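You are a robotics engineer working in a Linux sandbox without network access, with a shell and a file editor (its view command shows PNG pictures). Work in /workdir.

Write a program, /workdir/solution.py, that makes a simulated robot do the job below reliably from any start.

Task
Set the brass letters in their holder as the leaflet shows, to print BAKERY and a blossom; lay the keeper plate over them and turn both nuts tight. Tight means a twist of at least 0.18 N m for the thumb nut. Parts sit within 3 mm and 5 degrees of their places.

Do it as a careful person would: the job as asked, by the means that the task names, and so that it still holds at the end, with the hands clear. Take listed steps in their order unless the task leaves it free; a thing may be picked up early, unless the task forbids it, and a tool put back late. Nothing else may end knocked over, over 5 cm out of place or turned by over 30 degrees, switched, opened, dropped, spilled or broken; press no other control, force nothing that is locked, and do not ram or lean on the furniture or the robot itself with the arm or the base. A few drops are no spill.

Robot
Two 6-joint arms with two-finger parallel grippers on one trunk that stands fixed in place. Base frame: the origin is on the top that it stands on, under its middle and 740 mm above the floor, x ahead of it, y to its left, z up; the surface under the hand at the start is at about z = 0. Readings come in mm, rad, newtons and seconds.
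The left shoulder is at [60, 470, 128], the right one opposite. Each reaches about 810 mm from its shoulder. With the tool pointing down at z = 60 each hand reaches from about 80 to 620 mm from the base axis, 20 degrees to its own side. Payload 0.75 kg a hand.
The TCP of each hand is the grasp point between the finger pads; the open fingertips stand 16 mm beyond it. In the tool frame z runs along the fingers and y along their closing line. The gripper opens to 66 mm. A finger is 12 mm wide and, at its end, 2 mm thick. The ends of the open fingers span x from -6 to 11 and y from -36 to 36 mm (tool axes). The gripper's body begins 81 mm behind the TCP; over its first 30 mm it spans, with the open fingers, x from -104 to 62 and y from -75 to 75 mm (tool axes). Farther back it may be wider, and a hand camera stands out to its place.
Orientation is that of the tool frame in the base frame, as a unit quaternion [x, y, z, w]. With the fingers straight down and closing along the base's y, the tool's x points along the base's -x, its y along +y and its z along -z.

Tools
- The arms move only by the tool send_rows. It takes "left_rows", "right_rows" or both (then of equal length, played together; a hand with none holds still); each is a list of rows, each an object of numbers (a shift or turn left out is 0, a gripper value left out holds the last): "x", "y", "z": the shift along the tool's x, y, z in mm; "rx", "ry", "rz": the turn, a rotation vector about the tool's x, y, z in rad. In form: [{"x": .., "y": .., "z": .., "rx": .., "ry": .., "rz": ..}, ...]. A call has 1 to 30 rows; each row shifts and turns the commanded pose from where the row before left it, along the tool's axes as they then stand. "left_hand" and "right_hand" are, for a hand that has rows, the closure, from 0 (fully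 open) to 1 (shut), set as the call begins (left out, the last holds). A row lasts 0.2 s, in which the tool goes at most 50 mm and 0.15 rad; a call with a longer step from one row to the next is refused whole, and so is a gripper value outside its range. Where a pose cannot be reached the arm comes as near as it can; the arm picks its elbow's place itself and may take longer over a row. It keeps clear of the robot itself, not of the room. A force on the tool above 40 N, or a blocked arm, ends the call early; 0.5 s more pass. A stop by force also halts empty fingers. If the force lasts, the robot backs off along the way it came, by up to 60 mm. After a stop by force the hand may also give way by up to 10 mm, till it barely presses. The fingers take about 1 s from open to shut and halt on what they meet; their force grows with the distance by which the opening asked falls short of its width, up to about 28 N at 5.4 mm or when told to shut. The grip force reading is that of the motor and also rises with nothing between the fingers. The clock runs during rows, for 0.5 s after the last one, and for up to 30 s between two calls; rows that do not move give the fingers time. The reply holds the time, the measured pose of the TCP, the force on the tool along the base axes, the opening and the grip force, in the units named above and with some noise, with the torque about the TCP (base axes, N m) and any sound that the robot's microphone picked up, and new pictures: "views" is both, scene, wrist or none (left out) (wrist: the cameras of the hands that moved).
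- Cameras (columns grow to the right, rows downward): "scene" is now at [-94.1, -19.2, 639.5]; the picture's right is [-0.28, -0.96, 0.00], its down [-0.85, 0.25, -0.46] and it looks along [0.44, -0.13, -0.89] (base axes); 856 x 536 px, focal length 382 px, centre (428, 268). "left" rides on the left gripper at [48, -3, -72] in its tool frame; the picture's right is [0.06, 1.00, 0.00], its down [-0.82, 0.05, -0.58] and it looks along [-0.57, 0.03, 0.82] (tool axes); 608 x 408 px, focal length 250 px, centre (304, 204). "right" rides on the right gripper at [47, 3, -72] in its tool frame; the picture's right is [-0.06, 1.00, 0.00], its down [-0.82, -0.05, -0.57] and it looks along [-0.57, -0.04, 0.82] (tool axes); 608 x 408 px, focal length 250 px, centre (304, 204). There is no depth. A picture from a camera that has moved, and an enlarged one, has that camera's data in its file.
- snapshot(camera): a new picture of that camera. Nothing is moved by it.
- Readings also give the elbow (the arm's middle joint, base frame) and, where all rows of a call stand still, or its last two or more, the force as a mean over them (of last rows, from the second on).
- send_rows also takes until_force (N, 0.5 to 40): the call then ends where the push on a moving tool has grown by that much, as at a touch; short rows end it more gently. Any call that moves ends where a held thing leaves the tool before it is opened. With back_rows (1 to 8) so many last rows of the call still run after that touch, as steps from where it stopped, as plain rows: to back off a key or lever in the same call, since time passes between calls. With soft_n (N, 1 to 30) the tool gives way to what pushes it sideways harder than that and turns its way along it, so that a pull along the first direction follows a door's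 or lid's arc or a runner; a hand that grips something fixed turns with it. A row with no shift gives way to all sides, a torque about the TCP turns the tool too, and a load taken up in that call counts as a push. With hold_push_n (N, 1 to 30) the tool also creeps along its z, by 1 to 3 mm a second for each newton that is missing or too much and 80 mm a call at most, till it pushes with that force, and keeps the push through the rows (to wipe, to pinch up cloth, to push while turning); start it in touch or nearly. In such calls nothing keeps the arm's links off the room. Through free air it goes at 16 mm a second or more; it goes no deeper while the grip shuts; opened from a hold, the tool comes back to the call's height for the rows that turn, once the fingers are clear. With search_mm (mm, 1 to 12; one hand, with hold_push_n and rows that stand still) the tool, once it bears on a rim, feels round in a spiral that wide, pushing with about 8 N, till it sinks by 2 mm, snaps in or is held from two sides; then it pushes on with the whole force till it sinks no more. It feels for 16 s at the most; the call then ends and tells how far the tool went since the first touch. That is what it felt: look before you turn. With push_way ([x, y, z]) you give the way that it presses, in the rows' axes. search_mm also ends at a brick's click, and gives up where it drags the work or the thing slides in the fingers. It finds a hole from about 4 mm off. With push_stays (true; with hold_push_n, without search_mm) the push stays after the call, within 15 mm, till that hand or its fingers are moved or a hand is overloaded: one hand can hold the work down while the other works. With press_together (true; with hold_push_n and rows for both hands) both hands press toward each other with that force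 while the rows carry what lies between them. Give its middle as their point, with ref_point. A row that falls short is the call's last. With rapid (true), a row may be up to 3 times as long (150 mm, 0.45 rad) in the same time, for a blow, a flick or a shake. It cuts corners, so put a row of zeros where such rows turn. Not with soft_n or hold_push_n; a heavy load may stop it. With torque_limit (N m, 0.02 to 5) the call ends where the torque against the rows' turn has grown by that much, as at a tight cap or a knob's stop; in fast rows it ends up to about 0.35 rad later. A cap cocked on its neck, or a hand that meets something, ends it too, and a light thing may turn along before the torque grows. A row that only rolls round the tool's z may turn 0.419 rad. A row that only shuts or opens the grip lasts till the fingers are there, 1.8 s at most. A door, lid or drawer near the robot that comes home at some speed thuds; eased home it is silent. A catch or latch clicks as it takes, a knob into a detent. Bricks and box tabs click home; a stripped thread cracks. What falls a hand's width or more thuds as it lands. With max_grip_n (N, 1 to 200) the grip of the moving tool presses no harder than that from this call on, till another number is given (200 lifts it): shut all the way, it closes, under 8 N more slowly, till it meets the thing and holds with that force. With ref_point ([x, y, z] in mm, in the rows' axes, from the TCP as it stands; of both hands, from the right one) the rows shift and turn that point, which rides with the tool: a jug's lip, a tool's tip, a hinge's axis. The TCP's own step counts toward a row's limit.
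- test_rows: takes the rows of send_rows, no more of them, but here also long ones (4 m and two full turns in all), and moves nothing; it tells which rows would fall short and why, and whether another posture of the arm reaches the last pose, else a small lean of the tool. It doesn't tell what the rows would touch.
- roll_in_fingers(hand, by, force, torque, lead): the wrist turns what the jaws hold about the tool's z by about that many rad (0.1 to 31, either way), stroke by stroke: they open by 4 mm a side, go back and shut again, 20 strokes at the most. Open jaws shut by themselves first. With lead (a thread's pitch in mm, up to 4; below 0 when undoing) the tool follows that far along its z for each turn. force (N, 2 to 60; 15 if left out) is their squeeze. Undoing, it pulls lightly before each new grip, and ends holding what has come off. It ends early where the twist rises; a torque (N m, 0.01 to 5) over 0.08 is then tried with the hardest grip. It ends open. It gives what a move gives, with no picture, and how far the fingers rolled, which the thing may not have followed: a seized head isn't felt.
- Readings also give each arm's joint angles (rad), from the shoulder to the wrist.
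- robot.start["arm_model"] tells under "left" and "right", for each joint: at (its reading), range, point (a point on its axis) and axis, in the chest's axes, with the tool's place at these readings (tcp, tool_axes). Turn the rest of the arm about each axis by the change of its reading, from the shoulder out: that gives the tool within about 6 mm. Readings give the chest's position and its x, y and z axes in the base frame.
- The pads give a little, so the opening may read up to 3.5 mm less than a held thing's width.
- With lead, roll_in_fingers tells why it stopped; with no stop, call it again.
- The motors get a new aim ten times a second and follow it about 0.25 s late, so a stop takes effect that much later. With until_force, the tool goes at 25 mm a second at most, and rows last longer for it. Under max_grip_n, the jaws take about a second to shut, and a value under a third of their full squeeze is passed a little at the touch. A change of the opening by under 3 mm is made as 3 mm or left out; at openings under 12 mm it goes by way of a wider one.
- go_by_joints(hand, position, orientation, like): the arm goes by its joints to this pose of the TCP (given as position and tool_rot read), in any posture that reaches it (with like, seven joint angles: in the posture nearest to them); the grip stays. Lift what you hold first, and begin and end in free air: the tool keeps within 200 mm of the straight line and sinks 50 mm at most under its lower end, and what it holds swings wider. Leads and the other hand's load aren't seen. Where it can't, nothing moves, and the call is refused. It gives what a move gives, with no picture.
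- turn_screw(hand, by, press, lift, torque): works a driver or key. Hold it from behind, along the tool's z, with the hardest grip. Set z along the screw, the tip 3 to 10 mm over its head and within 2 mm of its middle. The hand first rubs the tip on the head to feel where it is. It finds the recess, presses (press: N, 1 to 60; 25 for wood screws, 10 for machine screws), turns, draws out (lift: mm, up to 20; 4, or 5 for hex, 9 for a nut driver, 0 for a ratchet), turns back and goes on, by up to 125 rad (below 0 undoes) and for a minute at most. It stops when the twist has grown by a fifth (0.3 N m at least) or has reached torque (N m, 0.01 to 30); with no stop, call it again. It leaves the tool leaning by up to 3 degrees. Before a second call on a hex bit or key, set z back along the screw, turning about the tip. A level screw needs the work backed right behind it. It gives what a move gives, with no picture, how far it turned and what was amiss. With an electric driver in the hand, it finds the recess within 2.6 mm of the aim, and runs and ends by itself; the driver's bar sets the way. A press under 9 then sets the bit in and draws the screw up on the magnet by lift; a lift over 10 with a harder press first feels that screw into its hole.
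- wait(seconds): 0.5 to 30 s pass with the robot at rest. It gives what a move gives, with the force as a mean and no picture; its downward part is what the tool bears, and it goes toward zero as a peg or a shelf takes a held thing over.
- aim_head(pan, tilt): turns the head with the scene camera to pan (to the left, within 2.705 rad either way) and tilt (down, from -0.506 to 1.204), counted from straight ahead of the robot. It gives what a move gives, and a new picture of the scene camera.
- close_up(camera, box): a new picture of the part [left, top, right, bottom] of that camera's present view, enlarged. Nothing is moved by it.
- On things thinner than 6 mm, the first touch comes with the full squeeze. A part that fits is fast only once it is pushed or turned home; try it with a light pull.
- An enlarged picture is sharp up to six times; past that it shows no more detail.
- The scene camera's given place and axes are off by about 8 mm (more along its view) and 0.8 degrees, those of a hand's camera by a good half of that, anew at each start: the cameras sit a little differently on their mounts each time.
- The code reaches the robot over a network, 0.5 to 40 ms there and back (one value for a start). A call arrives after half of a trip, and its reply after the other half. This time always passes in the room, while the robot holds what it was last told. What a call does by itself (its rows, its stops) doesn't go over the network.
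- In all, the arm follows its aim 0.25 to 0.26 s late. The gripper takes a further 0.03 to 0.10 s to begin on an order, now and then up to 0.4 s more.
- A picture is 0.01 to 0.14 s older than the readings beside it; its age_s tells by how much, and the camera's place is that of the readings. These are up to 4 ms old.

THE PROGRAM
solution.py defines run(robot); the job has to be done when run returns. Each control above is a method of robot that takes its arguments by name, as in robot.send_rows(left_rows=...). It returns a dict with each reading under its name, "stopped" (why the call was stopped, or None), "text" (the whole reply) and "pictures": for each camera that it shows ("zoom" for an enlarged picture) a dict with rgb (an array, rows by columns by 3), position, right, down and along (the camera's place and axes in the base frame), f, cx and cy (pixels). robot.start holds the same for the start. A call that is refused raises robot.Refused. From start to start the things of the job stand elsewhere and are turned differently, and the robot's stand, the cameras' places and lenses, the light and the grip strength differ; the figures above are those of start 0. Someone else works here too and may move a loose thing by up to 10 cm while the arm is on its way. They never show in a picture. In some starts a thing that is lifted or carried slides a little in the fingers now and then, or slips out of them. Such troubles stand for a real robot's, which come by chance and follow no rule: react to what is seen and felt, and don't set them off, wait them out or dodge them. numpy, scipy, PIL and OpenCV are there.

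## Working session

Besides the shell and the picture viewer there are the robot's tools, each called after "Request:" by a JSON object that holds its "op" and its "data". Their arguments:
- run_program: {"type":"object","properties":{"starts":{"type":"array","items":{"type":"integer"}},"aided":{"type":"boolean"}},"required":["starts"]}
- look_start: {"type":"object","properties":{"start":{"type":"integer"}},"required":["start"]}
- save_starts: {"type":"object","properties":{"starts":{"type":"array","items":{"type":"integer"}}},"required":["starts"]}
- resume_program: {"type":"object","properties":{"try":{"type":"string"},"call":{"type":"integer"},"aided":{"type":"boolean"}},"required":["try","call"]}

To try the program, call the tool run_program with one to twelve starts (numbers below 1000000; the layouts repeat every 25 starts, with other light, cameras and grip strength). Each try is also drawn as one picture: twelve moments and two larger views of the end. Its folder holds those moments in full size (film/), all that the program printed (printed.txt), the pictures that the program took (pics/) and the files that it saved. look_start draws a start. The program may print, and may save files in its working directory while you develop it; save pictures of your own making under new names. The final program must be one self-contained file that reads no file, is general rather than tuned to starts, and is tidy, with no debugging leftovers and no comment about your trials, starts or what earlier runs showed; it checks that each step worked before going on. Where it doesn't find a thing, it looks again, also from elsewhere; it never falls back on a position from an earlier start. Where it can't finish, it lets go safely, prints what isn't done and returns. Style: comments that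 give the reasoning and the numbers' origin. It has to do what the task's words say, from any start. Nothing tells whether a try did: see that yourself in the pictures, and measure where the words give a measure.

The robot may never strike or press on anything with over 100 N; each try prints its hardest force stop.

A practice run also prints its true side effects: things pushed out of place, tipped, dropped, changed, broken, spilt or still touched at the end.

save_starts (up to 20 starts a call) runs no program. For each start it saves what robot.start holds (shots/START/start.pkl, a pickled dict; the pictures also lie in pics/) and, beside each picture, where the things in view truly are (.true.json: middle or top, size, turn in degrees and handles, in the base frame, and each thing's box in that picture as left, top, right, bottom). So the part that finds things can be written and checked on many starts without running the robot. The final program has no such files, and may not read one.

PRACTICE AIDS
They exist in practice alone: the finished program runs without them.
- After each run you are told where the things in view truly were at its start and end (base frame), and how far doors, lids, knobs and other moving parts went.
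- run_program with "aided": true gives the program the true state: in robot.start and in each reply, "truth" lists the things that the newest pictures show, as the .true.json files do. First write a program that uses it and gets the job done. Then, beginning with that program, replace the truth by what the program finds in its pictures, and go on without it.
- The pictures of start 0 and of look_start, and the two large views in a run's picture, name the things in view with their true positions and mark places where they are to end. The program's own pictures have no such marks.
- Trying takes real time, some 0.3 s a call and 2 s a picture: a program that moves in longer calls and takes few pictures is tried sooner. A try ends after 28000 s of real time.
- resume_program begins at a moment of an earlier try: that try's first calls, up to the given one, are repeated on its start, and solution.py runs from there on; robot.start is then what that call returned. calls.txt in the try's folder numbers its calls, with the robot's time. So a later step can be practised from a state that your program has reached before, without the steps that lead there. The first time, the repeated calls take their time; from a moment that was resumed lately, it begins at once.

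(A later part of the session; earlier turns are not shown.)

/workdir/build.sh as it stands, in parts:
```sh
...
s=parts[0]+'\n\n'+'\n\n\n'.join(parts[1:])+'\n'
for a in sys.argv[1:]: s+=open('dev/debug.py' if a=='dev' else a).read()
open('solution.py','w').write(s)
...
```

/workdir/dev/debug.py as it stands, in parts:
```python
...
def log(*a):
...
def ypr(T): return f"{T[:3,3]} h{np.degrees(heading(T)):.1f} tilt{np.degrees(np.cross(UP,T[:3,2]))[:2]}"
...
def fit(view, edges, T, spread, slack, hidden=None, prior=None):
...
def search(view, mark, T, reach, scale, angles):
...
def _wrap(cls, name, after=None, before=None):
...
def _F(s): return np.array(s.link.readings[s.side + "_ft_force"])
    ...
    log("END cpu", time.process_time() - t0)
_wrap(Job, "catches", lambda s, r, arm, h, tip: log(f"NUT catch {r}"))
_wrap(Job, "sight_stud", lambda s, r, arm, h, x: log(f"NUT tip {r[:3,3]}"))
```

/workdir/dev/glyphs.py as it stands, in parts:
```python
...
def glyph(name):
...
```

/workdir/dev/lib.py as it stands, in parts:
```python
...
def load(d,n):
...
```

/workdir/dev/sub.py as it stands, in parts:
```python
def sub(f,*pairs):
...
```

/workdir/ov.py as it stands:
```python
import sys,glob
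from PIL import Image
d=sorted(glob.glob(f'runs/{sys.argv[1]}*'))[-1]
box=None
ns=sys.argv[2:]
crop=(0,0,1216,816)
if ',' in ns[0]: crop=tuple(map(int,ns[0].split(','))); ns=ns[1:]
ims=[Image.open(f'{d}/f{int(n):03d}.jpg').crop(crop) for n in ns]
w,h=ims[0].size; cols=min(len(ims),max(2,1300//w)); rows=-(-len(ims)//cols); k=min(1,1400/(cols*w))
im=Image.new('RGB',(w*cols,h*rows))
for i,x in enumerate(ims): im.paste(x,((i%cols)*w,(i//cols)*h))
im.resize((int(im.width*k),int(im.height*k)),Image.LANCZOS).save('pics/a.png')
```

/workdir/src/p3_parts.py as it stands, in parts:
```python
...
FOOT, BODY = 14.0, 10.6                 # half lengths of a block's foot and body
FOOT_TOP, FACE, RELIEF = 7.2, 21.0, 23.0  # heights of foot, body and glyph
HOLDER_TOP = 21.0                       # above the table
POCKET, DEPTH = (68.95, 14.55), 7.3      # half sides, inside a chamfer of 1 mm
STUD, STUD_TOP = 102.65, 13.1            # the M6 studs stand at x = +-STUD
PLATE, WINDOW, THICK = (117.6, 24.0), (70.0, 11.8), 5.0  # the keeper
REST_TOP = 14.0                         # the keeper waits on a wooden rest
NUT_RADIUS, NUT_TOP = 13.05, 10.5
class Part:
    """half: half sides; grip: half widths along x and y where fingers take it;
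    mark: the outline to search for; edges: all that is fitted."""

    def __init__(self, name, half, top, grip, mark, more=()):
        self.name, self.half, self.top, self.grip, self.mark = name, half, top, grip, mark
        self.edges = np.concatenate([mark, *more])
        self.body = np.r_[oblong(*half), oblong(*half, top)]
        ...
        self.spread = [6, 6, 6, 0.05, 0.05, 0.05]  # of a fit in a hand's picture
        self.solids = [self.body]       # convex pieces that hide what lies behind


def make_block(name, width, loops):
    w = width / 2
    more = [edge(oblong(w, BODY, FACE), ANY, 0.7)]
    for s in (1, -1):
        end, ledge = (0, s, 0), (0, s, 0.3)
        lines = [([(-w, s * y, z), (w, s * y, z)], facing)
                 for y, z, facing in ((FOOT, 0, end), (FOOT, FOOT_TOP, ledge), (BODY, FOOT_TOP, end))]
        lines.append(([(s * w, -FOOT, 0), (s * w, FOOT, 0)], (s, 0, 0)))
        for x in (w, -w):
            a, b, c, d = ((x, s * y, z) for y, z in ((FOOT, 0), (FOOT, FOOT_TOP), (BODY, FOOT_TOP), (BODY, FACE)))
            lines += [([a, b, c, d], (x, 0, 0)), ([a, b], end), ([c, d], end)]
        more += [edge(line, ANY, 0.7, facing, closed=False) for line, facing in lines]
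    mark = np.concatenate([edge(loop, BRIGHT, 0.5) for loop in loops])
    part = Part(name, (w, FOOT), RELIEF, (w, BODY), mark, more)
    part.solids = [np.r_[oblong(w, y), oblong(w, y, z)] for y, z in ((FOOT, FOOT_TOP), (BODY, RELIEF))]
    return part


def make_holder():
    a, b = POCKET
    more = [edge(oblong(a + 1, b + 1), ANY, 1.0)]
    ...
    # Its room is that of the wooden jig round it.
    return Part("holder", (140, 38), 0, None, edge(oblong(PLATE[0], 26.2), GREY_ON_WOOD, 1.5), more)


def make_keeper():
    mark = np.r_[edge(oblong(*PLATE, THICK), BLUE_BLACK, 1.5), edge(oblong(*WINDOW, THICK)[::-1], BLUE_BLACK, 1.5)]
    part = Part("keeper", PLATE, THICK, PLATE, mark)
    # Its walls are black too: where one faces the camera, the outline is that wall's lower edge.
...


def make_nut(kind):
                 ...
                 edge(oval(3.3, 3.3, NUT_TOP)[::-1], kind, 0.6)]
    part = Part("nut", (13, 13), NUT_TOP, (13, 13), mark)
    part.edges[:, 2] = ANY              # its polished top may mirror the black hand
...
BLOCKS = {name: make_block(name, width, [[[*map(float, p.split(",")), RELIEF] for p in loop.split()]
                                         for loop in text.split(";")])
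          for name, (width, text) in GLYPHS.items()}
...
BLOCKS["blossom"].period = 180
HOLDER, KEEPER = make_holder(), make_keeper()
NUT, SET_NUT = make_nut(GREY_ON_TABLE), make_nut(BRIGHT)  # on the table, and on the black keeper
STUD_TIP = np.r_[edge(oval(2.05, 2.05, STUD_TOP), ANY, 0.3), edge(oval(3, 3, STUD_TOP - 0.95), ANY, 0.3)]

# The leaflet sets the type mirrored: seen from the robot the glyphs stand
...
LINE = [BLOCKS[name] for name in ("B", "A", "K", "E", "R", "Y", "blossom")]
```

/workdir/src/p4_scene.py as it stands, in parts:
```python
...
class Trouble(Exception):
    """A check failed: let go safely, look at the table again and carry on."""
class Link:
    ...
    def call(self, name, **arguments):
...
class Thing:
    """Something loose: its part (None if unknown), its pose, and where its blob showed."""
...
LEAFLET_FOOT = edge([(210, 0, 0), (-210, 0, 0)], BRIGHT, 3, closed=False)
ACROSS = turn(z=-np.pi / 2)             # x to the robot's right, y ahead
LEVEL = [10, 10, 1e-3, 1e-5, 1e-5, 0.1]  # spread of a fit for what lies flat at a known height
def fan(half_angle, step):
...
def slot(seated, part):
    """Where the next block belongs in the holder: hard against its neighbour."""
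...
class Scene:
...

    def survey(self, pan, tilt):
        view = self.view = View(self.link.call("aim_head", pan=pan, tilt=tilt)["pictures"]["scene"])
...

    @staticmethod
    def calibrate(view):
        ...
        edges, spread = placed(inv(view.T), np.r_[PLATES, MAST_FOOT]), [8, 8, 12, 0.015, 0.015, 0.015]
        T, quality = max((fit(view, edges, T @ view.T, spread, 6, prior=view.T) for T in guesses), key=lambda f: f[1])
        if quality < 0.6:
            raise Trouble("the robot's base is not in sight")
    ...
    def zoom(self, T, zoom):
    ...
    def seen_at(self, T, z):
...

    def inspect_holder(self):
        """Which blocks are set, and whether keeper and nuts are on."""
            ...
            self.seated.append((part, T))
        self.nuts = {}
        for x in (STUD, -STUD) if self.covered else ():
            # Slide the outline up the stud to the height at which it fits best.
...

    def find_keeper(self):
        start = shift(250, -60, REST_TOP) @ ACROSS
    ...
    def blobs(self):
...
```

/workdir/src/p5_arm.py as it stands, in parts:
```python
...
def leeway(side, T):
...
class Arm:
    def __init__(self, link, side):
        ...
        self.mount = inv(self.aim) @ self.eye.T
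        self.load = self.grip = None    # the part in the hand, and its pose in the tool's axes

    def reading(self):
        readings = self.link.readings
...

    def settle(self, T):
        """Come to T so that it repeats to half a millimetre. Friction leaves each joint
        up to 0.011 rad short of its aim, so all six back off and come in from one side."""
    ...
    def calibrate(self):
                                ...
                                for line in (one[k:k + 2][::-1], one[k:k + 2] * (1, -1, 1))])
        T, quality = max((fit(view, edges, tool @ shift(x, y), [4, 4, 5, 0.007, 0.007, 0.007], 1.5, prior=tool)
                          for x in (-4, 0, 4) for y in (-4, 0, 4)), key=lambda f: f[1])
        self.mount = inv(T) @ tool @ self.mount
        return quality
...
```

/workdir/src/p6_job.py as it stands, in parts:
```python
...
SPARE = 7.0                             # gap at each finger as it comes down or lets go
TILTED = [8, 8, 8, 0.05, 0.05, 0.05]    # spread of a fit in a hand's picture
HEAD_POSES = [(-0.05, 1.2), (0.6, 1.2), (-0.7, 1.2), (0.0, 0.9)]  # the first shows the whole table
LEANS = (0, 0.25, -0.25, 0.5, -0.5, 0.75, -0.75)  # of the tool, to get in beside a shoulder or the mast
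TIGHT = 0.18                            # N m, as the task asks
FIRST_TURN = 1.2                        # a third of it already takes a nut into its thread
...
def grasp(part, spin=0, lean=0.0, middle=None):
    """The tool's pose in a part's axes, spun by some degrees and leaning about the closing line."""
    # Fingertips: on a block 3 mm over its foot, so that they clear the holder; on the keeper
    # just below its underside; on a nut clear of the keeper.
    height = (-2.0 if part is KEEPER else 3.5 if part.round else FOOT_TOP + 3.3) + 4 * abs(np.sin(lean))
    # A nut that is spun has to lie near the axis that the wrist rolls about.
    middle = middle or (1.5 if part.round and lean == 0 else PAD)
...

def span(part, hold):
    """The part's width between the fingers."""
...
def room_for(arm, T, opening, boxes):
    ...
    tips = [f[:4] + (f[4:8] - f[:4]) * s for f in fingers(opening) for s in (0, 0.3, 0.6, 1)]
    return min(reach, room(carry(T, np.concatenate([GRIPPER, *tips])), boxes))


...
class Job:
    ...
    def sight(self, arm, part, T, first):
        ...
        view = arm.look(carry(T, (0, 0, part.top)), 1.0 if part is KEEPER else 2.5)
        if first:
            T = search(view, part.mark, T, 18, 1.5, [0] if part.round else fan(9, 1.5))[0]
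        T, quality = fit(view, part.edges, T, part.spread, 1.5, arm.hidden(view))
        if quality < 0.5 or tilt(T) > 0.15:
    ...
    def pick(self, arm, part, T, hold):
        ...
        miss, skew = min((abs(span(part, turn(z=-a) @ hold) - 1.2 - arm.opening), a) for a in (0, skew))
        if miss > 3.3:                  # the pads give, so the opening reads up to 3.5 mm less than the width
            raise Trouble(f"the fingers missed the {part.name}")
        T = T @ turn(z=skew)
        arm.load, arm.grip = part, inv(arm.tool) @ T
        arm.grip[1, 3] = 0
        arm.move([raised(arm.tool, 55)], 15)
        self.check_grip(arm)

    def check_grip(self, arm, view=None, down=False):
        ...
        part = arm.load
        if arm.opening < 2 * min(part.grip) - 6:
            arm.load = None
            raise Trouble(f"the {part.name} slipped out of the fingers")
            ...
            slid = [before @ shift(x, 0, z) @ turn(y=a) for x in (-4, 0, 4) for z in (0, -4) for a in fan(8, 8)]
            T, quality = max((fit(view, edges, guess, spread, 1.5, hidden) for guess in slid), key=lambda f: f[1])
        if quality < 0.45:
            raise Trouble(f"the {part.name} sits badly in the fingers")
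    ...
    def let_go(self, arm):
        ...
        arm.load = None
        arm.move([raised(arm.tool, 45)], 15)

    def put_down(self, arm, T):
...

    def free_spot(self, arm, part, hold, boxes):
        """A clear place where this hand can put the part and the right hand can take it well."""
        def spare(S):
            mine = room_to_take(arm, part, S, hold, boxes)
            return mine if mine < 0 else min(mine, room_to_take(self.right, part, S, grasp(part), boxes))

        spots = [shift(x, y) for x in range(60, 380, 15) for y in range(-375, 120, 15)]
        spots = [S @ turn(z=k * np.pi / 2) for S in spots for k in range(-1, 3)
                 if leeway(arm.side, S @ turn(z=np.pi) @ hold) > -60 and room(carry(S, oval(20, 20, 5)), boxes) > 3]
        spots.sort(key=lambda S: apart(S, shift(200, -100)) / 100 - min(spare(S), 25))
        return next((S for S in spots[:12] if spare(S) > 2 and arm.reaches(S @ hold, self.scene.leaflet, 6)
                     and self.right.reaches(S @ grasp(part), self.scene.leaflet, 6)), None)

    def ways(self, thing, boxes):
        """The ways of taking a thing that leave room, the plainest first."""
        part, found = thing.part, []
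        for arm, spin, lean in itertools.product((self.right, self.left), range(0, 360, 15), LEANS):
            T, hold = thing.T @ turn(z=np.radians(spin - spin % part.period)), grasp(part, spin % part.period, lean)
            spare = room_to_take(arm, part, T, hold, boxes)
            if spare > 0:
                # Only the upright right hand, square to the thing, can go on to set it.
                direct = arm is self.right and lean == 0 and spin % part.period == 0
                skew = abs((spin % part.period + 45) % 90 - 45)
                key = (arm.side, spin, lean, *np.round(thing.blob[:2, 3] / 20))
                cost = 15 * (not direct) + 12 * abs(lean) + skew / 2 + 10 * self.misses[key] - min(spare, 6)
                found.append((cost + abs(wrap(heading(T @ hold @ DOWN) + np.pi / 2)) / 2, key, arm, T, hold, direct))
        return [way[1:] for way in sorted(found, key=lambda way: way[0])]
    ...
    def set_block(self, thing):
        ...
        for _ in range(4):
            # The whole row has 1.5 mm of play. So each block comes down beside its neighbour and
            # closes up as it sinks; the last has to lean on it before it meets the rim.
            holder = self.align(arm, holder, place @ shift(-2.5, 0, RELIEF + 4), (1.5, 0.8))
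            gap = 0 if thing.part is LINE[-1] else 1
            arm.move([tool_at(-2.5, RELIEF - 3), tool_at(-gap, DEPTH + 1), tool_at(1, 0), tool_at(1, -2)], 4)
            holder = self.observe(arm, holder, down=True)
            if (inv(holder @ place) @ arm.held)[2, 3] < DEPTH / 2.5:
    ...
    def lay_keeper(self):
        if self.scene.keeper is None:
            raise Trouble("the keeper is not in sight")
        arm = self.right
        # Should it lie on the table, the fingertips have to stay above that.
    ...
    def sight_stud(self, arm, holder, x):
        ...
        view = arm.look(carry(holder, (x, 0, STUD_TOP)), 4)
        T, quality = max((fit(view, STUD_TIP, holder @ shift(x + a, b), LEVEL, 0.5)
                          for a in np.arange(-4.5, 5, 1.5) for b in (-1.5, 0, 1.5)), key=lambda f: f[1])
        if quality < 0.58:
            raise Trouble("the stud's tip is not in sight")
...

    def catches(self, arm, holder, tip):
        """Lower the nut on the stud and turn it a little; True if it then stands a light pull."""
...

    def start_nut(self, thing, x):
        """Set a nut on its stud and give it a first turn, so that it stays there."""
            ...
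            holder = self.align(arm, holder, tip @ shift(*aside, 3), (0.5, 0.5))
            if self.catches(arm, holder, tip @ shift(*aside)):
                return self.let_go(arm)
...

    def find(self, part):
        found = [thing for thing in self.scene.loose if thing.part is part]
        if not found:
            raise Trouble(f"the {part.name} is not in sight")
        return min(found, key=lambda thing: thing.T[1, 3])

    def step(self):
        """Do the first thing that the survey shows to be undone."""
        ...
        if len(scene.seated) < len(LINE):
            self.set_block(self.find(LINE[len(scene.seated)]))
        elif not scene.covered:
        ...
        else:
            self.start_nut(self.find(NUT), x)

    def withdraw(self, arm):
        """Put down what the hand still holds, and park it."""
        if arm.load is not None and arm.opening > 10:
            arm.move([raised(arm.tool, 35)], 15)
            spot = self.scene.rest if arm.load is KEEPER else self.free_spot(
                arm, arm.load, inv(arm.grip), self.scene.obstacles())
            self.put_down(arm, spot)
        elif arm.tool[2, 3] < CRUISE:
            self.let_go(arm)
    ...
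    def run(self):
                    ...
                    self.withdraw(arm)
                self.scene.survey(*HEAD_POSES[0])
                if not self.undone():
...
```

```bash
cd /workdir; python3 ov.py 029_start4 99 101 102 148
```

```text
(no output)
```

View /workdir/pics/a.png

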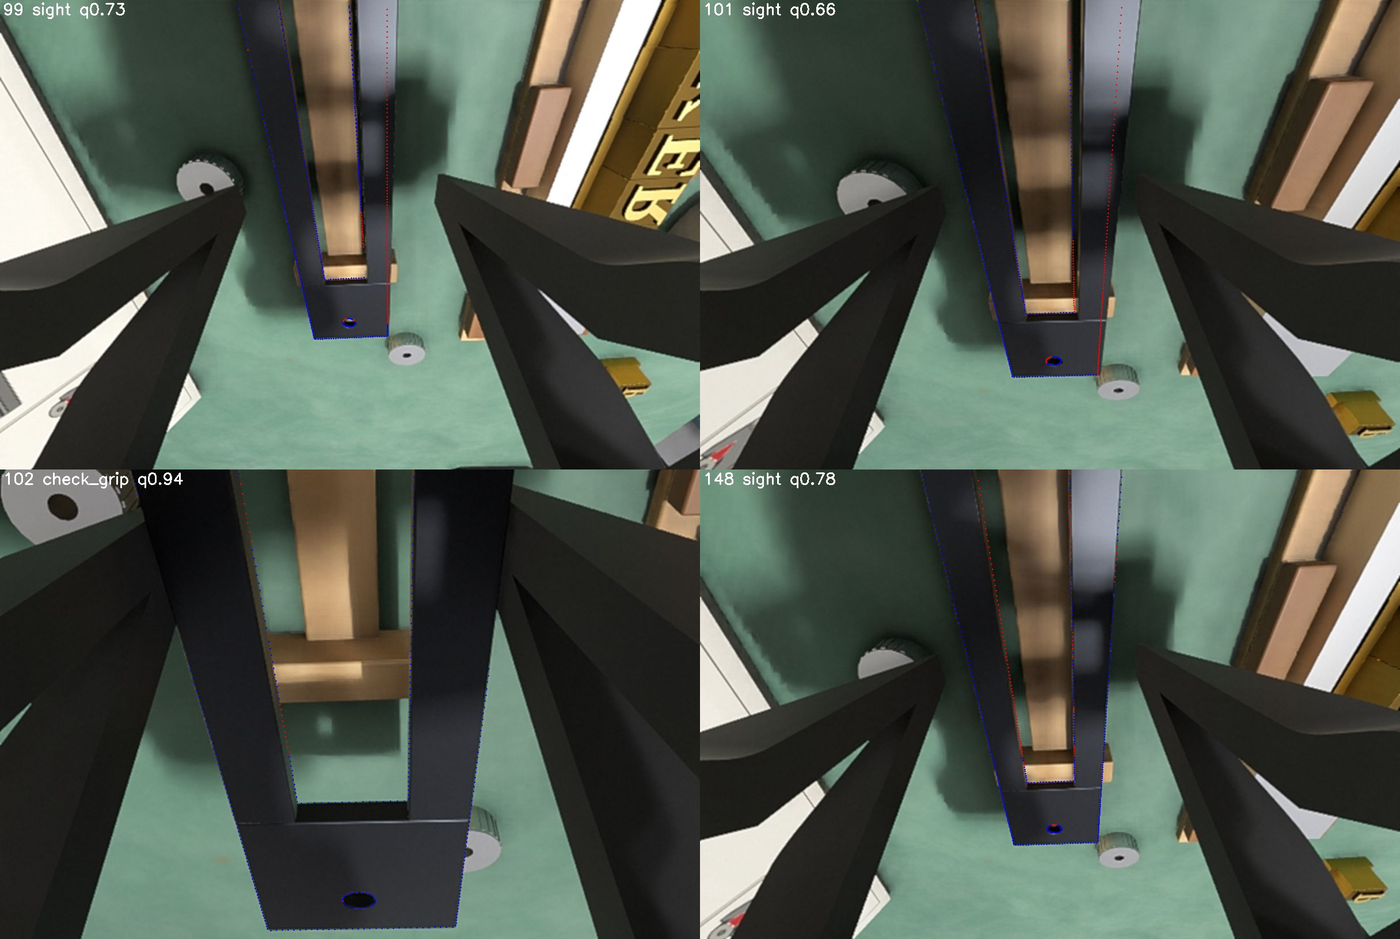

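```bash
cd /workdir; cat > dev/k1.py <<'E'
exec(open('dev/lib.py').read())
import time
for d in sorted(glob.glob('runs/02[2-9]*')+glob.glob('runs/019*')):
    L=open(d+'/log.txt').read().split('\n'); on=False; out=[]
    for l in L:
        if 'PICK' in l: on='keeper' in l; first=True
        if 'opening 0.0' in l: on=False
        m=re.search(r'fit(\d+) sight q',l)
        if on and m and len(out)<4:
            view,edges,T,spread,slack,hid,who=load(d[5:],int(m.group(1)))
            R,q=fit(view,KEEPER.edges,T,KEEPER.spread,1.5,hid)
            E=KEEPER.edges.copy(); E[:,2]=0
            res=[]
            for ed in (KEEPER.edges,E):
                G=[R@shift(x,y,z) for x,z in ((0,0),(5,5),(-5,-5)) for y in (-2,0,2)]
                R2,q2=max((fit(view,ed,g,KEEPER.spread,1.5,hid) for g in G),key=lambda f:f[1])
                res.append(f'{R2[2,3]:.1f}/{q2:.2f}')
            out.append(f'{R[2,3]:.1f}/{q:.2f}>'+'>'.join(res))
    if out: print(d[5:],'  '.join(out))
E
python3 dev/k1.py
```

```text
019_start0 15.3/0.68>15.3/0.68>14.7/0.93  15.5/0.64>9.7/0.66>15.1/0.88  15.2/0.67>9.8/0.68>15.2/0.89  15.3/0.65>9.8/0.68>14.9/0.86
022_start15 13.8/0.75>13.8/0.76>13.4/0.93  13.8/0.72>13.8/0.72>13.2/0.96
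022_start3 12.6/0.76>7.2/0.77>12.5/0.95  13.0/0.80>13.0/0.80>12.9/0.93
022_start5 13.3/0.74>13.4/0.74>12.8/0.93  13.0/0.66>12.9/0.68>12.4/0.86  14.3/0.64>8.0/0.68>12.5/0.88
029_start15 13.8/0.75>13.8/0.76>13.5/0.91  13.9/0.74>13.9/0.75>13.2/0.97
029_start2 12.8/0.75>12.8/0.75>11.7/0.94  12.6/0.80>12.6/0.80>11.7/0.96
029_start4 8.5/0.73>8.3/0.73>13.6/0.89  8.5/0.64>14.9/0.73>14.3/0.91  8.6/0.66>15.0/0.74>14.4/0.91  15.8/0.78>15.7/0.79>15.3/0.87
029_start7 13.2/0.72>13.1/0.72>12.9/0.93  13.4/0.77>13.4/0.77>12.4/0.94
```

```bash
cd /workdir; cat > dev/k2.py <<'E'
exec(open('dev/lib.py').read())
E=KEEPER.edges.copy(); E[:,2]=0
for d in sorted(glob.glob('runs/02[2-9]*')+glob.glob('runs/019*')):
    L=open(d+'/log.txt').read().split('\n'); on=False; out=[]; n=0
    for l in L:
        if 'PICK' in l: on='keeper' in l
        m=re.search(r'fit(\d+) (sight|check_grip) q',l)
        if on and m:
            if m.group(2)=='check_grip':
                n+=1
                if n>3: continue
            view,edges,T,spread,slack,hid,who=load(d[5:],int(m.group(1)))
            if len(edges)!=len(E): continue
            R,q=fit(view,KEEPER.edges,T,KEEPER.spread,1.5,hid)
            R2,q2=fit(view,E,T,KEEPER.spread,1.5,hid)
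            out.append(f'{m.group(2)[0]}{q:.2f}>{q2:.2f}{np.round((inv(R)@R2)[:3,3],1)}')
    if out: print(d[5:],' '.join(out[:7]).replace('  ',' '))
E
python3 dev/k2.py
```

```text
022_start15 s0.75>0.92[-0.1 0. -0.4] s0.72>0.96[-0.2 0.1 -0.6] c0.86>0.91[-0. -0. -0.1] c0.71>0.90[0.3 0.3 0.7] c0.88>0.94[-0.2 0.2 -0.6]
022_start3 s0.76>0.95[-0.1 -0. -0. ] s0.80>0.92[-0.2 -0. -0.1] c0.92>0.99[ 0. -0. -0.] c0.88>0.97[ 0.  0. -0.1] c0.95>0.97[0. 0. 0.1]
022_start5 s0.74>0.92[-0. -0.2 -0.6] s0.66>0.86[-0.2 -0. -0.6] s0.64>0.88[-0.7 -0.4 -1.8] c0.93>0.99[ 0.1 0. -0. ] c0.96>0.97[0.1 0.1 0. ] c0.86>0.92[ 0.1 0.1 -0. ]
029_start15 s0.75>0.91[-0.3 0.1 -0.3] s0.74>0.97[-0.3 0.1 -0.7] c0.83>0.92[ 0. -0. -0.1] c0.76>0.90[ 0.  0. -0.1] c0.77>0.89[-0. -0. -0.1]
029_start2 s0.75>0.94[-0.3 0.1 -1. ] s0.80>0.96[-0.3 0.1 -0.9] c0.89>0.96[ 0.1 -0.  0. ] c0.76>0.95[ 0.  0. -0.1] c0.87>0.96[-0. -0. -0.1]
029_start4 s0.73>0.90[ 3.3 -1.9 5.2] s0.64>0.77[ 4.9 -1.4 5.8] s0.66>0.66[ 0.6 -0.2 0.5] c0.94>0.96[ 0.  0.1 -0. ] c0.96>0.99[ 0.1 0.1 -0. ] c0.95>0.94[0.1 0. 0.1] s0.78>0.86[-0.1 -0.1 -0.5]
029_start7 s0.72>0.92[ 0.  0.1 -0.2] s0.77>0.94[-0.4 -0. -1. ] c0.83>0.96[-0. -0. -0.1] c0.89>0.95[-0.  0. -0.1] c0.85>0.91[-0.  0. -0.1]
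```

```bash
cd /workdir; rm -rf src_029; cp -r src src_029; cat > /tmp/e1.py <<'E'
exec(open('dev/sub.py').read())
# ---- vision
with open('src/p2_vision.py','a') as f: f.write('''

def best_fit(view, edges, guesses, *arguments, **options):
    return max((fit(view, edges, T, *arguments, **options) for T in guesses), key=lambda found: found[1])
''')
# ---- parts
sub('src/p3_parts.py',
'''    """half: half sides; grip: half widths along x and y where fingers take it;
    mark: the outline to search for; edges: all that is fitted."""

    def __init__(self, name, half, top, grip, mark, more=()):
        self.name, self.half, self.top, self.grip, self.mark = name, half, top, grip, mark
''','''    """half: half sides; grip: half widths along x and y where fingers take it; tips: how
    low their tips go; mark: the outline to search for; edges: all that is fitted."""

    def __init__(self, name, half, top, grip, tips, mark, more=()):
        self.name, self.half, self.top, self.grip, self.tips, self.mark = name, half, top, grip, tips, mark
''',
'''        self.solids = [self.body]       # convex pieces that hide what lies behind
''','''        self.solids = [self.body]       # convex pieces that hide what lies behind
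        self.tipped, self.lying = 0, []  # see make_lying()

    def resting(self, T):
        """The turn T, shifted so that the part touches the table over the origin."""
        corners = carry(T, np.concatenate(self.solids))
        return shift(*-corners.mean(0)[:2], -corners[:, 2].min()) @ T


def make_lying(block, spin, angle, next_angle):
    """The block as it lies when spun and then tipped about y, with its glyph toward +x.
    A turn back by part.tipped brings it to its next stable attitude, at next_angle."""
    T = block.resting(turn(y=angle) @ turn(z=spin))
    solids = [carry(T, solid) for solid in block.solids]
    sides = [[0, 1, 2, 3], [4, 5, 6, 7], [0, 1, 5, 4], [1, 2, 6, 5], [2, 3, 7, 6], [3, 0, 4, 7]]
    boxes = [carry(T, np.r_[oblong(block.half[0], y, low), oblong(block.half[0], y, high)])
             for y, low, high in ((FOOT, 0, FOOT_TOP), (BODY, FOOT_TOP, FACE))]
    faces = [edge(box[side], ANY, 0.7, box[side].mean(0) - box.mean(0)) for box in boxes for side in sides]
    *half, top = np.abs(np.concatenate(solids)).max(0)
    part = Part(block.name, half, top, half, 5.0, placed(T, block.mark)[:0], faces)
    part.solids, part.tipped = solids, angle - next_angle
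    return part
''',
'''    part = Part(name, (w, FOOT), RELIEF, (w, BODY), mark, more)
    part.solids = [np.r_[oblong(w, y), oblong(w, y, z)] for y, z in ((FOOT, FOOT_TOP), (BODY, RELIEF))]
''','''    # The fingertips stay 3 mm over its foot, so that they clear the holder.
    part = Part(name, (w, FOOT), RELIEF, (w, BODY), FOOT_TOP + 3.3, mark, more)
    part.solids = [np.r_[oblong(w, y, low), oblong(w, y, high)]
                   for y, low, high in ((FOOT, 0, FOOT_TOP), (BODY, FOOT_TOP, RELIEF))]
    # Dropped, it may land on a side, on an end (drooping, as the foot is longer) or on its glyph.
    right = np.pi / 2
    end = right + np.arctan2(FOOT - BODY, FACE - FOOT_TOP)
    part.lying = [make_lying(part, *how) for how in ((0, right, 0), (right, end, 0), (right, np.pi, end))]
''',
'''Part("holder", (140, 38), 0, None, edge''','''Part("holder", (140, 38), 0, None, None, edge''',
'''    part = Part("keeper", PLATE, THICK, PLATE, mark)''','''    part = Part("keeper", PLATE, THICK, PLATE, -2.0, mark)''',
'''(13, 13), NUT_TOP, (13, 13), mark)''','''(13, 13), NUT_TOP, (13, 13), 3.5, mark)''',
'''HOLDER, KEEPER = make_holder(), make_keeper()
''','''HOLDER, KEEPER = make_holder(), make_keeper()
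KEEPER_OUTLINE = KEEPER.edges.copy()    # for the head camera, which sees it flat black
KEEPER.edges[:, 2] = ANY                # seen from a hand, at a slant, it may mirror something bright
''')
E
python3 /tmp/e1.py; cat dev/sub.py; grep -n "KEEPER.edges" src/*.py
```

```text
def sub(f,*pairs):
    s=open(f).read()
    for a,b in zip(pairs[::2],pairs[1::2]):
        assert s.count(a)==1,(f,a,s.count(a))
        s=s.replace(a,b)
    open(f,'w').write(s)
src/p3_parts.py:153:KEEPER_OUTLINE = KEEPER.edges.copy()    # for the head camera, which sees it flat black
src/p3_parts.py:154:KEEPER.edges[:, 2] = ANY                # seen from a hand, at a slant, it may mirror something bright
src/p4_scene.py:102:            self.keeper = fit(view, KEEPER.edges, self.seen_at(self.keeper, HOLDER_TOP), LEVEL, 3)[0]
src/p4_scene.py:130:            self.keeper = max((fit(view, KEEPER.edges, self.seen_at(T, z), LEVEL, 1.5)
src/p6_job.py:202:        edges = placed(self.scene.cover, KEEPER.edges) if self.scene.covered else HOLDER.edges
```

```bash
cd /workdir; cat > /tmp/e2.py <<'E'
exec(open('dev/sub.py').read())
sub('src/p3_parts.py',
'''    boxes = [carry(T, np.r_[oblong(block.half[0], y, low), oblong(block.half[0], y, high)])
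             for y, low, high in ((FOOT, 0, FOOT_TOP), (BODY, FOOT_TOP, FACE))]
    faces = [edge(box[side], ANY, 0.7, box[side].mean(0) - box.mean(0)) for box in boxes for side in sides]
''','''    faces = [edge(box[side], ANY, 0.7, box[side].mean(0) - box.mean(0)) for box in solids[:2] for side in sides]
''',
'''5.0, placed(T, block.mark)[:0], faces)''','''5.0, block.mark[:0], faces)''',
'''    part.solids = [np.r_[oblong(w, y, low), oblong(w, y, high)]
                   for y, low, high in ((FOOT, 0, FOOT_TOP), (BODY, FOOT_TOP, RELIEF))]
''','''    tiers = (w, FOOT, 0, FOOT_TOP), (w, BODY, FOOT_TOP, FACE), (w - 1.5, 8, FACE, RELIEF)
    part.solids = [np.r_[oblong(x, y, low), oblong(x, y, high)] for x, y, low, high in tiers]
''')
s=open('src/p4_scene.py').read()
a=s.index('    def survey(self, pan, tilt):'); b=s.index('    @staticmethod')
s=s[:a]+'''    def look(self, pan, tilt):
        self.view = View(self.link.call("aim_head", pan=pan, tilt=tilt)["pictures"]["scene"])
        if self.correction is None:
            self.correction = self.calibrate(self.view)
        self.view.T = self.view.T @ self.correction

    def survey(self):
        for head in HEAD_POSES:
            self.look(*head)
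            if self.find_holder() and self.find_keeper():
                self.inspect_holder()
                return self.find_loose()
        raise Trouble("the holder or its keeper is not in sight")

'''+s[b:]
a=s.index('    def inspect_holder(self):'); b=s.index('        self.nuts = {}\n')
s=s[:a]+'''    def find_holder(self):
        if self.holder is None:
            middle = shift(250, -60) @ ACROSS
            self.leaflet = search(self.view, LEAFLET_FOOT, middle @ shift(y=150), (260, 150), 0.4, fan(35, 1))[0]
            holder, score = search(self.view, HOLDER.mark, raised(middle, HOLDER_TOP), (260, 220), 0.4, fan(88, 2))
            self.holder = holder if score > 0.6 else None
        return self.holder is not None

    def find_keeper(self):
        start = shift(250, -60, REST_TOP) @ ACROSS
        T = search(self.view, KEEPER.mark, start, (330, 220), 0.4, fan(88, 2))[0]
        view = self.zoom(T, 1600 / self.view.f)
        T, score = search(view, KEEPER.mark, T, 20, 1.2, fan(3, 0.5))
        if score < 0.35:
            return False
        # It lies on the table, its rest, the holder or the blocks. Its length in the picture tells which.
        heights = 0, REST_TOP, HOLDER_TOP, HOLDER_TOP - DEPTH + RELIEF
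        self.keeper = best_fit(view, KEEPER_OUTLINE, [self.seen_at(T, z) for z in heights], LEVEL, 1.5)[0]
        if self.rest is None:
            self.rest = self.keeper
        return True

    def inspect_holder(self):
        """Which blocks are set, and whether keeper and nuts are on."""
        view = self.zoom(self.holder, 1600 / self.view.f)  # takes in some 350 mm
        self.holder = fit(view, HOLDER.mark, self.holder, LEVEL, 3)[0]
        self.covered = False
        if abs(carry(inv(self.holder), self.keeper[:3, 3])[1]) > 45 or apart(self.keeper, self.holder) > 200:
            self.holder = fit(view, HOLDER.edges, self.holder, LEVEL, 0.7)[0]
        else:
            # A keeper that rides on the blocks would show 5 mm too far ahead.
            keeper = fit(view, KEEPER_OUTLINE, self.seen_at(self.keeper, HOLDER_TOP), LEVEL, 3)[0]
            if norm(carry(keeper, KEEPER.body) - carry(self.holder, KEEPER.body), axis=1).max() < 3:
                self.keeper, self.cover, self.covered = keeper, inv(self.holder) @ keeper, True
            elif len(self.seated) == len(LINE):
                self.nuts = {}
                return                  # it hides the row
        self.seated = []
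        for part in LINE:
            T, score = search(view, part.mark, self.holder @ slot(self.seated, part), (6, 4), 2, fan(4, 2))
            T = inv(self.holder) @ fit(view, part.mark, T, LEVEL, 0.5)[0]
            # The camera looks in at a slant, so a block that stands proud shows too far ahead.
            if score < 0.65 or abs(T[1, 3]) > 1.6:
                break
            self.seated.append((part, T))
'''+s[b:]
a=s.index('    def find_keeper(self):', s.index('        self.nuts = {}\n        for x in'))
s=s[:a]+'''    def blobs(self, mask, known):
        """Places where the mask holds something of a block's size, outside the known bodies."""
        plane, half, scale = shift(185, -60, 10), (300, 480), 0.5
        mask = self.view.flat((mask & (self.view.cover(known) == 0)).astype(np.float32), plane, half, scale)
        spot = cv2.GaussianBlur(mask, (0, 0), 6 * scale) - cv2.GaussianBlur(mask, (0, 0), 18 * scale)
        peaks = np.argwhere((spot == cv2.dilate(spot, np.ones((13, 13)))) & (spot > 0.38))
        return [shift(*(plane[:2, 3] + peak[::-1] / scale - half)) for peak in peaks]

    def hue(self):
        """Red and blue against green."""
        return cv2.GaussianBlur(self.view.log[..., [0, 2]] - self.view.log[..., [1]], (0, 0), 0.8)

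    def table_blobs(self):
        table = np.median(self.view.flat(self.hue(), shift(180), (180, 330), 0.2).reshape(-1, 2), 0)
        known = [carry(self.holder, np.r_[oblong(*HOLDER.half, -HOLDER_TOP), oblong(*HOLDER.half, -10)]),
                 carry(self.keeper, KEEPER.body), carry(self.rest, oblong(75, 28, -5))]
        return self.blobs(norm(self.hue() - table, axis=2) > 0.2, known)

    def brass_blobs(self):
        """Brass has under half as much blue as green; wood has two thirds."""
        known = [carry(self.holder @ T, part.body) for part, T in self.seated]
        return self.blobs(self.hue()[..., 1] < -0.75, known)

    def find_loose(self):
        before, self.loose = self.loose, []
        for blob in self.table_blobs():
            same = [thing for thing in before if apart(thing.blob, blob) < 5]
            self.loose.append(same[0] if same else Thing(*self.identify(blob), blob))

    def identify(self, blob):
        view = self.zoom(blob @ shift(z=10), 6)
        T, score = search(view, NUT.mark, blob, 14, 2, [0])
        if score > 0.5:
            return NUT, fit(view, NUT.edges, T, LEVEL, 0.7)[0]
        found = [(*search(view, part.mark, blob, 14, 2, fan(177, 6)), part) for part in BLOCKS.values()]
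        # Weighted by length, or F would fit on every E and P on every R.
        T, score, part = max(found, key=lambda f: f[1] * np.sqrt(len(f[2].mark)))
        # The blossom looks the same every 60 degrees; its block doesn't.
        spins = fan(60, 60) if part is BLOCKS["blossom"] else [0]
        T, quality = best_fit(view, part.edges, [T @ turn(z=a) for a in spins], LEVEL, 0.7)
        return (part, T) if score > 0.7 and quality > 0.6 else (None, blob)

    def identify_tipped(self, blob, block):
        view = self.zoom(blob @ shift(z=10), 6)
        guesses = [blob @ turn(z=a) for a in fan(170, 20)]
        found = [(*best_fit(view, part.edges, guesses, [4, 4, 1e-3, 1e-5, 1e-5, 0.2], 2), part) for part in block.lying]
        T, quality, part = max(found, key=lambda f: f[1])
        return (part, T) if quality > 0.6 else (None, blob)

    def seek(self, wanted):
        """Look again, also from other sides: it may have fallen, over or onto the holder."""
        for head in HEAD_POSES:
            self.look(*head)
            for blob in self.table_blobs() if wanted is NUT else self.brass_blobs():
                if (np.abs(carry(inv(self.holder), blob[:3, 3]))[:2] < (PLATE[0], 30)).all():
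                    blob = raised(self.seen_at(raised(blob, 10), HOLDER_TOP + 10), -10)
                part, T = self.identify(blob)
                if part is None and wanted.lying:
                    part, T = self.identify_tipped(blob, wanted)
                if part is wanted or part in wanted.lying:
                    self.loose = [thing for thing in self.loose if apart(thing.blob, blob) > 12]
                    self.loose.append(Thing(part, T, blob))
                    return self.loose[-1]
        raise Trouble(f"the {wanted.name} is not in sight")

    def find(self, part):
        found = [thing for thing in self.loose if thing.part is part]
        return min(found, key=lambda thing: thing.T[1, 3]) if found else self.seek(part)

    def obstacles(self, but=None):
        """Boxes (pose of the middle, half sides) with the room to be left round each."""
        boxes = [(shift(z=350), (0, 0, 350), 33 + 6), (shift(), (0, 0, 0), 66)]  # the mast and its foot
        boxes += [(shift(*shoulder[:2], 60), (0, 0, 60), 85) for shoulder in SHOULDERS.values()]
        # The leaflet is 420 x 282 and leans back by 20 degrees.
        boxes.append((self.leaflet @ turn(x=-0.35) @ shift(0, 20, 141), (210, 20, 141), 15))
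        boxes.append((self.holder @ shift(z=-15), (*HOLDER.half, 8), 3))
        boxes.append((self.holder @ shift(z=-10), (PLATE[0], 26, 10), 2))
        boxes += [(self.holder @ shift(x), (13, 13, STUD_TOP + NUT_TOP), 2) for x in (STUD, -STUD)]
        boxes += [(self.holder @ T, (*part.half, part.top), 2) for part, T in self.seated]
        boxes += [(self.rest @ shift(z=-7), (75, 28, 7), 3), (self.keeper, (*PLATE, THICK), 3)]
        for thing in self.loose:
            if thing is not but:
                part = thing.part or BLOCKS["K"]
                boxes.append((thing.T, (*part.half, part.top), 2))
        return boxes
'''
open('src/p4_scene.py','w').write(s)
sub('src/p4_scene.py',
'''        T, quality = max((fit(view, edges, T @ view.T, spread, 6, prior=view.T) for T in guesses), key=lambda f: f[1])
''','''        T, quality = best_fit(view, edges, [T @ view.T for T in guesses], spread, 6, prior=view.T)
''',
'''ACROSS = turn(z=-np.pi / 2) ''','''HEAD_POSES = [(-0.05, 1.2), (0.6, 1.2), (-0.7, 1.2), (0.0, 0.9)]  # the first shows the whole table
ACROSS = turn(z=-np.pi / 2) ''')
sub('src/p5_arm.py',
'''        T, quality = max((fit(view, edges, tool @ shift(x, y), [4, 4, 5, 0.007, 0.007, 0.007], 1.5, prior=tool)
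                          for x in (-4, 0, 4) for y in (-4, 0, 4)), key=lambda f: f[1])
''','''        guesses = [tool @ shift(x, y) for x in (-4, 0, 4) for y in (-4, 0, 4)]
        T, quality = best_fit(view, edges, guesses, [4, 4, 5, 0.007, 0.007, 0.007], 1.5, prior=tool)
''',
'''    def settle(self, T):
''','''    def rise(self, by):
        """Straight up; but beside the shoulder, which is wider higher up, a little outward too."""
        out = self.tool[:2, 3] - SHOULDERS[self.side][:2]
        self.move([shift(*out / norm(out) * (12 if norm(out) < 180 else 0), by) @ self.tool], 15)

    def settle(self, T):
''')
sub('src/p6_job.py',
'''HEAD_POSES = [(-0.05, 1.2), (0.6, 1.2), (-0.7, 1.2), (0.0, 0.9)]  # the first shows the whole table
LEANS = (0, 0.25, -0.25, 0.5, -0.5, 0.75, -0.75)  # of the tool, to get in beside a shoulder or the mast
''','''LEAN = 0.75                             # the most: then the gripper's body nearly touches the table
''',
'''    # Fingertips: on a block 3 mm over its foot, so that they clear the holder; on the keeper
    # just below its underside; on a nut clear of the keeper.
    height = (-2.0 if part is KEEPER else 3.5 if part.round else FOOT_TOP + 3.3) + 4 * abs(np.sin(lean))
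''','''    height = part.tips + 4 * abs(np.sin(lean))
''',
'''def span(part, hold):''','''def righting(part, hold):
    """How to put down a part that is held so. A tipped block is turned back as far as the hand can
    lean, if that brings it within 0.4 rad of its next stable attitude, into which it then sinks."""
    angle = min(part.tipped, LEAN + np.arctan2(-hold[0, 2], -hold[2, 2]))
    useful = part.tipped and abs(hold[1, 1]) > 0.99 and angle > part.tipped - 0.4
    return part.resting(turn(y=-angle)) if useful else None


def span(part, hold):''',
'''    return min(reach, room(carry(T, np.concatenate([GRIPPER, *tips])), boxes))
''','''    return min(reach, carry(T, GRIPPER)[:, 2].min() - 4, room(carry(T, np.concatenate([GRIPPER, *tips])), boxes))
''',
'''        if first:
            T = search(view, part.mark, T, 18, 1.5, [0] if part.round else fan(9, 1.5))[0]
''','''        if first and part.tipped:
            guesses = [T @ shift(x, y) for x in range(-12, 13, 4) for y in range(-12, 13, 4)]
            T = best_fit(view, part.edges, guesses, part.spread, 2, arm.hidden(view))[0]
        elif first:
            T = search(view, part.mark, T, 18, 1.5, [0] if part.round else fan(9, 1.5))[0]
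''',
'''        if miss > 3.3:                  # the pads give, so the opening reads up to 3.5 mm less than the width
''','''        # The pads give, so the opening reads up to 3.5 mm short. A tipped block is held by foot or body.
        if miss > (9 if part.tipped else 3.3):
''',
'''        arm.move([raised(arm.tool, 55)], 15)
''','''        arm.rise(55)
''',
'''        if arm.opening < 2 * min(part.grip) - 6:
''','''        if arm.opening < EMPTY:
''',
'''TILTED = [''','''EMPTY = 10.0                            # an opening under this holds none of the parts
TILTED = [''',
'''            T, quality = max((fit(view, edges, guess, spread, 1.5, hidden) for guess in slid), key=lambda f: f[1])
''','''            T, quality = best_fit(view, edges, slid, spread, 1.5, hidden)
''',
'''        arm.move([raised(arm.tool, 45)], 15)
''','''        arm.rise(45)
''',
'''    def free_spot(self, arm, part, hold, boxes):
        """A clear place where this hand can put the part and the right hand can take it well."""
        def spare(S):
            mine = room_to_take(arm, part, S, hold, boxes)
            return mine if mine < 0 else min(mine, room_to_take(self.right, part, S, grasp(part), boxes))

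''','''    def free_spot(self, arm, part, hold, boxes):
        """A clear place where this hand can put the part and the right hand can take it well."""
        attitude = righting(part, hold)
        then = grasp(part, lean=LEAN if part.tipped and attitude is None else 0)
        attitude = np.eye(4) if attitude is None else attitude

        def spare(S):
            mine = room_to_take(arm, part, S @ attitude, hold, boxes)
            return mine if mine < 0 else min(mine, room_to_take(self.right, part, S, then, boxes))

''',
'''        spots = [S @ turn(z=k * np.pi / 2) for S in spots for k in range(-1, 3)
                 if leeway(arm.side, S @ turn(z=np.pi) @ hold) > -60 and room(carry(S, oval(20, 20, 5)), boxes) > 3]
''','''        spots = [S @ turn(z=k * np.pi / 2) for S in spots for k in range(-1, 3)
                 if apart(S, shift(*SHOULDERS[arm.side])) < 700 and room(carry(S, oval(20, 20, 5)), boxes) > 3]
''',
'''        return next((S for S in spots[:12] if spare(S) > 2 and arm.reaches(S @ hold, self.scene.leaflet, 6)
                     and self.right.reaches(S @ grasp(part), self.scene.leaflet, 6)), None)
''','''        return next((S @ attitude for S in spots[:12]
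                     if spare(S) > 2 and arm.reaches(S @ attitude @ hold, self.scene.leaflet, 6)
                     and self.right.reaches(S @ then, self.scene.leaflet, 6)), None)
''',
'''        part, found = thing.part, []
        for arm, spin, lean in itertools.product((self.right, self.left), range(0, 360, 15), LEANS):
''','''        part, found = thing.part, []
        # Leaning, the hand gets in beside a shoulder or the mast.
        leans = np.arange(-3, 4) * LEAN / 3
        for arm, spin, lean in itertools.product((self.right, self.left), range(0, 360, 15), leans):
''',
'''                direct = arm is self.right and lean == 0 and spin % part.period == 0
''','''                direct = arm is self.right and lean == 0 and spin % part.period == 0 and not part.tipped
''',
'''                found.append((cost''','''                cost += 40 * (righting(part, hold) is None)
                found.append((cost''',
'''            # The whole row has 1.5 mm of play. So each block comes down beside its neighbour and
            # closes up as it sinks; the last has to lean on it before it meets the rim.
            holder = self.align(arm, holder, place @ shift(-2.5, 0, RELIEF + 4), (1.5, 0.8))
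            gap = 0 if thing.part is LINE[-1] else 1
            arm.move([tool_at(-2.5, RELIEF - 3), tool_at(-gap, DEPTH + 1), tool_at(1, 0), tool_at(1, -2)], 4)
''','''            # The whole row has 1.5 mm of play. So each block comes down beside its neighbour and, once
            # its foot is in, pushes the row together: the soft joints turn 4 mm too far into some 5 N.
            # The last has to lean on its neighbour before it meets the rim.
            holder = self.align(arm, holder, place @ shift(-2.5, 0, RELIEF + 4), (1.5, 0.8))
            entry = [(2.5, DEPTH + 4), (3, DEPTH)] if thing.part is LINE[-1] else [(-1, DEPTH + 1), (0, 3)]
            arm.move([tool_at(*at) for at in [(-2.5, RELIEF - 3), *entry, (4, 2.5), (3, 0), (2, -2)]], 4)
''',
'''        if self.scene.keeper is None:
            raise Trouble("the keeper is not in sight")
''','',
'''        T, quality = max((fit(view, STUD_TIP, holder @ shift(x + a, b), LEVEL, 0.5)
                          for a in np.arange(-4.5, 5, 1.5) for b in (-1.5, 0, 1.5)), key=lambda f: f[1])
''','''        guesses = [holder @ shift(x + a, b) for a in np.arange(-4.5, 5, 1.5) for b in (-1.5, 0, 1.5)]
        T, quality = best_fit(view, STUD_TIP, guesses, LEVEL, 0.5)
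''',
'''    def find(self, part):
        found = [thing for thing in self.scene.loose if thing.part is part]
        if not found:
            raise Trouble(f"the {part.name} is not in sight")
        return min(found, key=lambda thing: thing.T[1, 3])

''','',
'''self.set_block(self.find(''','''self.set_block(scene.find(''',
'''self.start_nut(self.find(''','''self.start_nut(scene.find(''',
'''        if arm.load is not None and arm.opening > 10:
            arm.move([raised(arm.tool, 35)], 15)
            spot = self.scene.rest if arm.load is KEEPER else self.free_spot(
                arm, arm.load, inv(arm.grip), self.scene.obstacles())
            self.put_down(arm, spot)
''','''        if arm.load is not None and arm.opening > EMPTY:
            arm.rise(35)
            spot = self.scene.rest if arm.load is KEEPER else self.free_spot(
                arm, arm.load, inv(arm.grip), self.scene.obstacles())
            self.put_down(arm, arm.source if spot is None else spot)
''',
'''        arm.load, arm.grip = part, inv(arm.tool) @ T
''','''        arm.load, arm.grip, arm.source = part, inv(arm.tool) @ T, shift(*-arm.error) @ T
''',
'''self.scene.survey(*HEAD_POSES[0])''','''self.scene.survey()''')
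sub('src/p5_arm.py','''        self.load = self.grip = None    # the part in the hand, and its pose in the tool's axes
''','''        self.load = self.grip = None    # the part in the hand, and its pose in the tool's axes
        self.source = None              # where it was taken from
''')
s=open('src/p6_job.py').read()
a=s.index('    def catches(self'); b=s.index('    def start_nut(')
s=s[:a]+'''    def catches(self, arm, tip):
        """Lower the nut on the stud's tip and turn it a little; True if it then stands a light pull."""
        # It sinks by 1.1 mm to the thread; the rest of the way presses it there with some 6 N.
        arm.move([tip @ shift(z=-2.7) @ inv(arm.grip)], 3)
        axis = shift(*arm.held[:3, 3])
        arm.load = None                 # from now on it must not be carried off: the holder would come along
        arm.command([axis @ turn(z=-a) @ inv(axis) @ arm.aim for a in np.arange(0.1, FIRST_TURN, 0.1)], 3)
        down, level = arm.aim, arm.tool[2, 3]
        # The first 8 mm or so of a lift only take up the joints' friction, which reads as 3 to 5 N.
        # The holder would come up from about 12 N on.
        for lift in range(6, 30, 2):
            arm.command([raised(down, lift)], 4)
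            if arm.lift > 8:
                break
            if arm.tool[2, 3] > level + 5:
                arm.load = NUT
                arm.rise(20)
                return False
        arm.command([raised(down, 2)], 6)
        return True

'''+s[b:]
open('src/p6_job.py','w').write(s)
sub('src/p6_job.py','''self.catches(arm, holder, tip @ shift(*aside))''','''self.catches(arm, holder @ tip @ shift(*aside))''')
sub('dev/debug.py','''_wrap(Job, "catches", lambda s, r, arm, h, tip: log(f"NUT catch {r}"))''',
'''_wrap(Job, "catches", lambda s, r, arm, tip: log(f"NUT catch {r}"))
_wrap(Arm, "command", lambda s, r, aims, *a, **k: log(f"  pull {s.tool[:3,3]} F{_F(s)}") if sys._getframe(2).f_code.co_name == "catches" else None)
_wrap(Scene, "seek", lambda s, r, w: log(f"NUT seek {w.name} tipped {r.part.tipped:.2f} {ypr(r.T)}"))''')
E
python3 /tmp/e2.py && ./build.sh dev && grep -n "aim_head" runs/029_start3/calls.txt | sed -n 10,14p
```

```text
1442 lines
270:270 411.4 s aim_head
300:300 455.3 s aim_head
328:328 496.2 s aim_head
350:350 530.6 s aim_head
356:356 535.0 s aim_head
```

Request:
{"op": "resume_program", "data": {"try": "029_start3", "call": 350}}

```text
start 3: the program ran to its end; ended at 1360 s after 483 calls; force stops 0; side effects: none; picture: runs/030_start3/film.png
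truly, at the start (base frame, mm): letter b block middle [119.0, 116.0, 12.0], turned 108.0 degrees; letter a block middle [3.0, -226.0, 12.0], turned 71.0 degrees; letter k block middle [22.0, 157.0, 12.0], turned 43.0 degrees; letter e block middle [-11.0, 82.0, 12.0], turned -155.0 degrees; letter r block middle [327.0, -312.0, 12.0], turned -68.0 degrees; letter y block middle [172.0, 279.0, 12.0], turned -60.0 degrees; blossom block middle [29.0, -117.0, 12.0], turned -109.0 degrees; keeper plate middle [278.0, -21.0, 17.0], turned -74.0 degrees; thumb nut middle [241.0, 178.0, 5.0], turned -80.0 degrees; thumb nut middle [245.0, -207.0, 5.0], turned -68.0 degrees; leaflet middle [490.0, -179.0, 133.0], turned -84.0 degrees; keeper rest middle [278.0, -21.0, 7.0], turned -74.0 degrees; type holder middle [160.0, -110.0, 20.0], turned -90.0 degrees; letter p block middle [70.0, 80.0, 12.0], turned -86.0 degrees; letter f block middle [80.0, -380.0, 12.0], turned -85.0 degrees; gold foil reel middle [560.0, -440.0, 50.0], turned 90.0 degrees
truly, at the end (base frame, mm): letter b block middle [160.0, -170.0, 26.0], turned -90.0 degrees; letter a block middle [160.0, -152.0, 26.0], turned -90.0 degrees; letter k block middle [160.0, -131.0, 26.0], turned -90.0 degrees; letter e block middle [159.0, -112.0, 26.0], turned -90.0 degrees; letter r block middle [159.0, -93.0, 26.0], turned -90.0 degrees; letter y block middle [160.0, -73.0, 26.0], turned -90.0 degrees; blossom block middle [160.0, -53.0, 26.0], turned 90.0 degrees; keeper plate middle [160.0, -111.0, 24.0], turned -90.0 degrees; thumb nut middle [159.0, -8.0, 32.0], turned -112.0 degrees; thumb nut middle [159.0, -213.0, 32.0], turned -95.0 degrees; cake slice blank right side middle [217.0, 643.0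, 1.0], turned to -0.0 degrees (shut 90.0, open 0.0); letter f block middle [80.0, -380.0, 12.0], turned -85.0 degrees; cake slice blank right ear middle [109.0, 610.0, 1.0], turned to -0.0 degrees (shut 107.0, open 0.0); cake slice blank middle [207.0, 700.0, 1.0], turned -90.0 degrees; silver foil reel middle [540.0, -520.0, 30.0], turned 90.0 degrees; gold foil reel middle [560.0, -440.0, 50.0], turned 90.0 degrees
truly, parts that move: cake slice blank right side turns from 90 (shut) to 0 (open) degrees: -0 at the start, -0 to -0 on the way, -0 at the end; cake slice blank heel wall turns from 90 (shut) to 0 (open) degrees: -0 at the start, -0 to -0 on the way, -0 at the end; cake slice blank right ear turns from 107 (shut) to 0 (open) degrees: -0 at the start, -0 to -0 on the way, -0 at the end
Trying again: the right arm didn't get there: stopped in row 1 (right hand): the held thing left the tool; the commanded pose is now the measured one.
Done.
```

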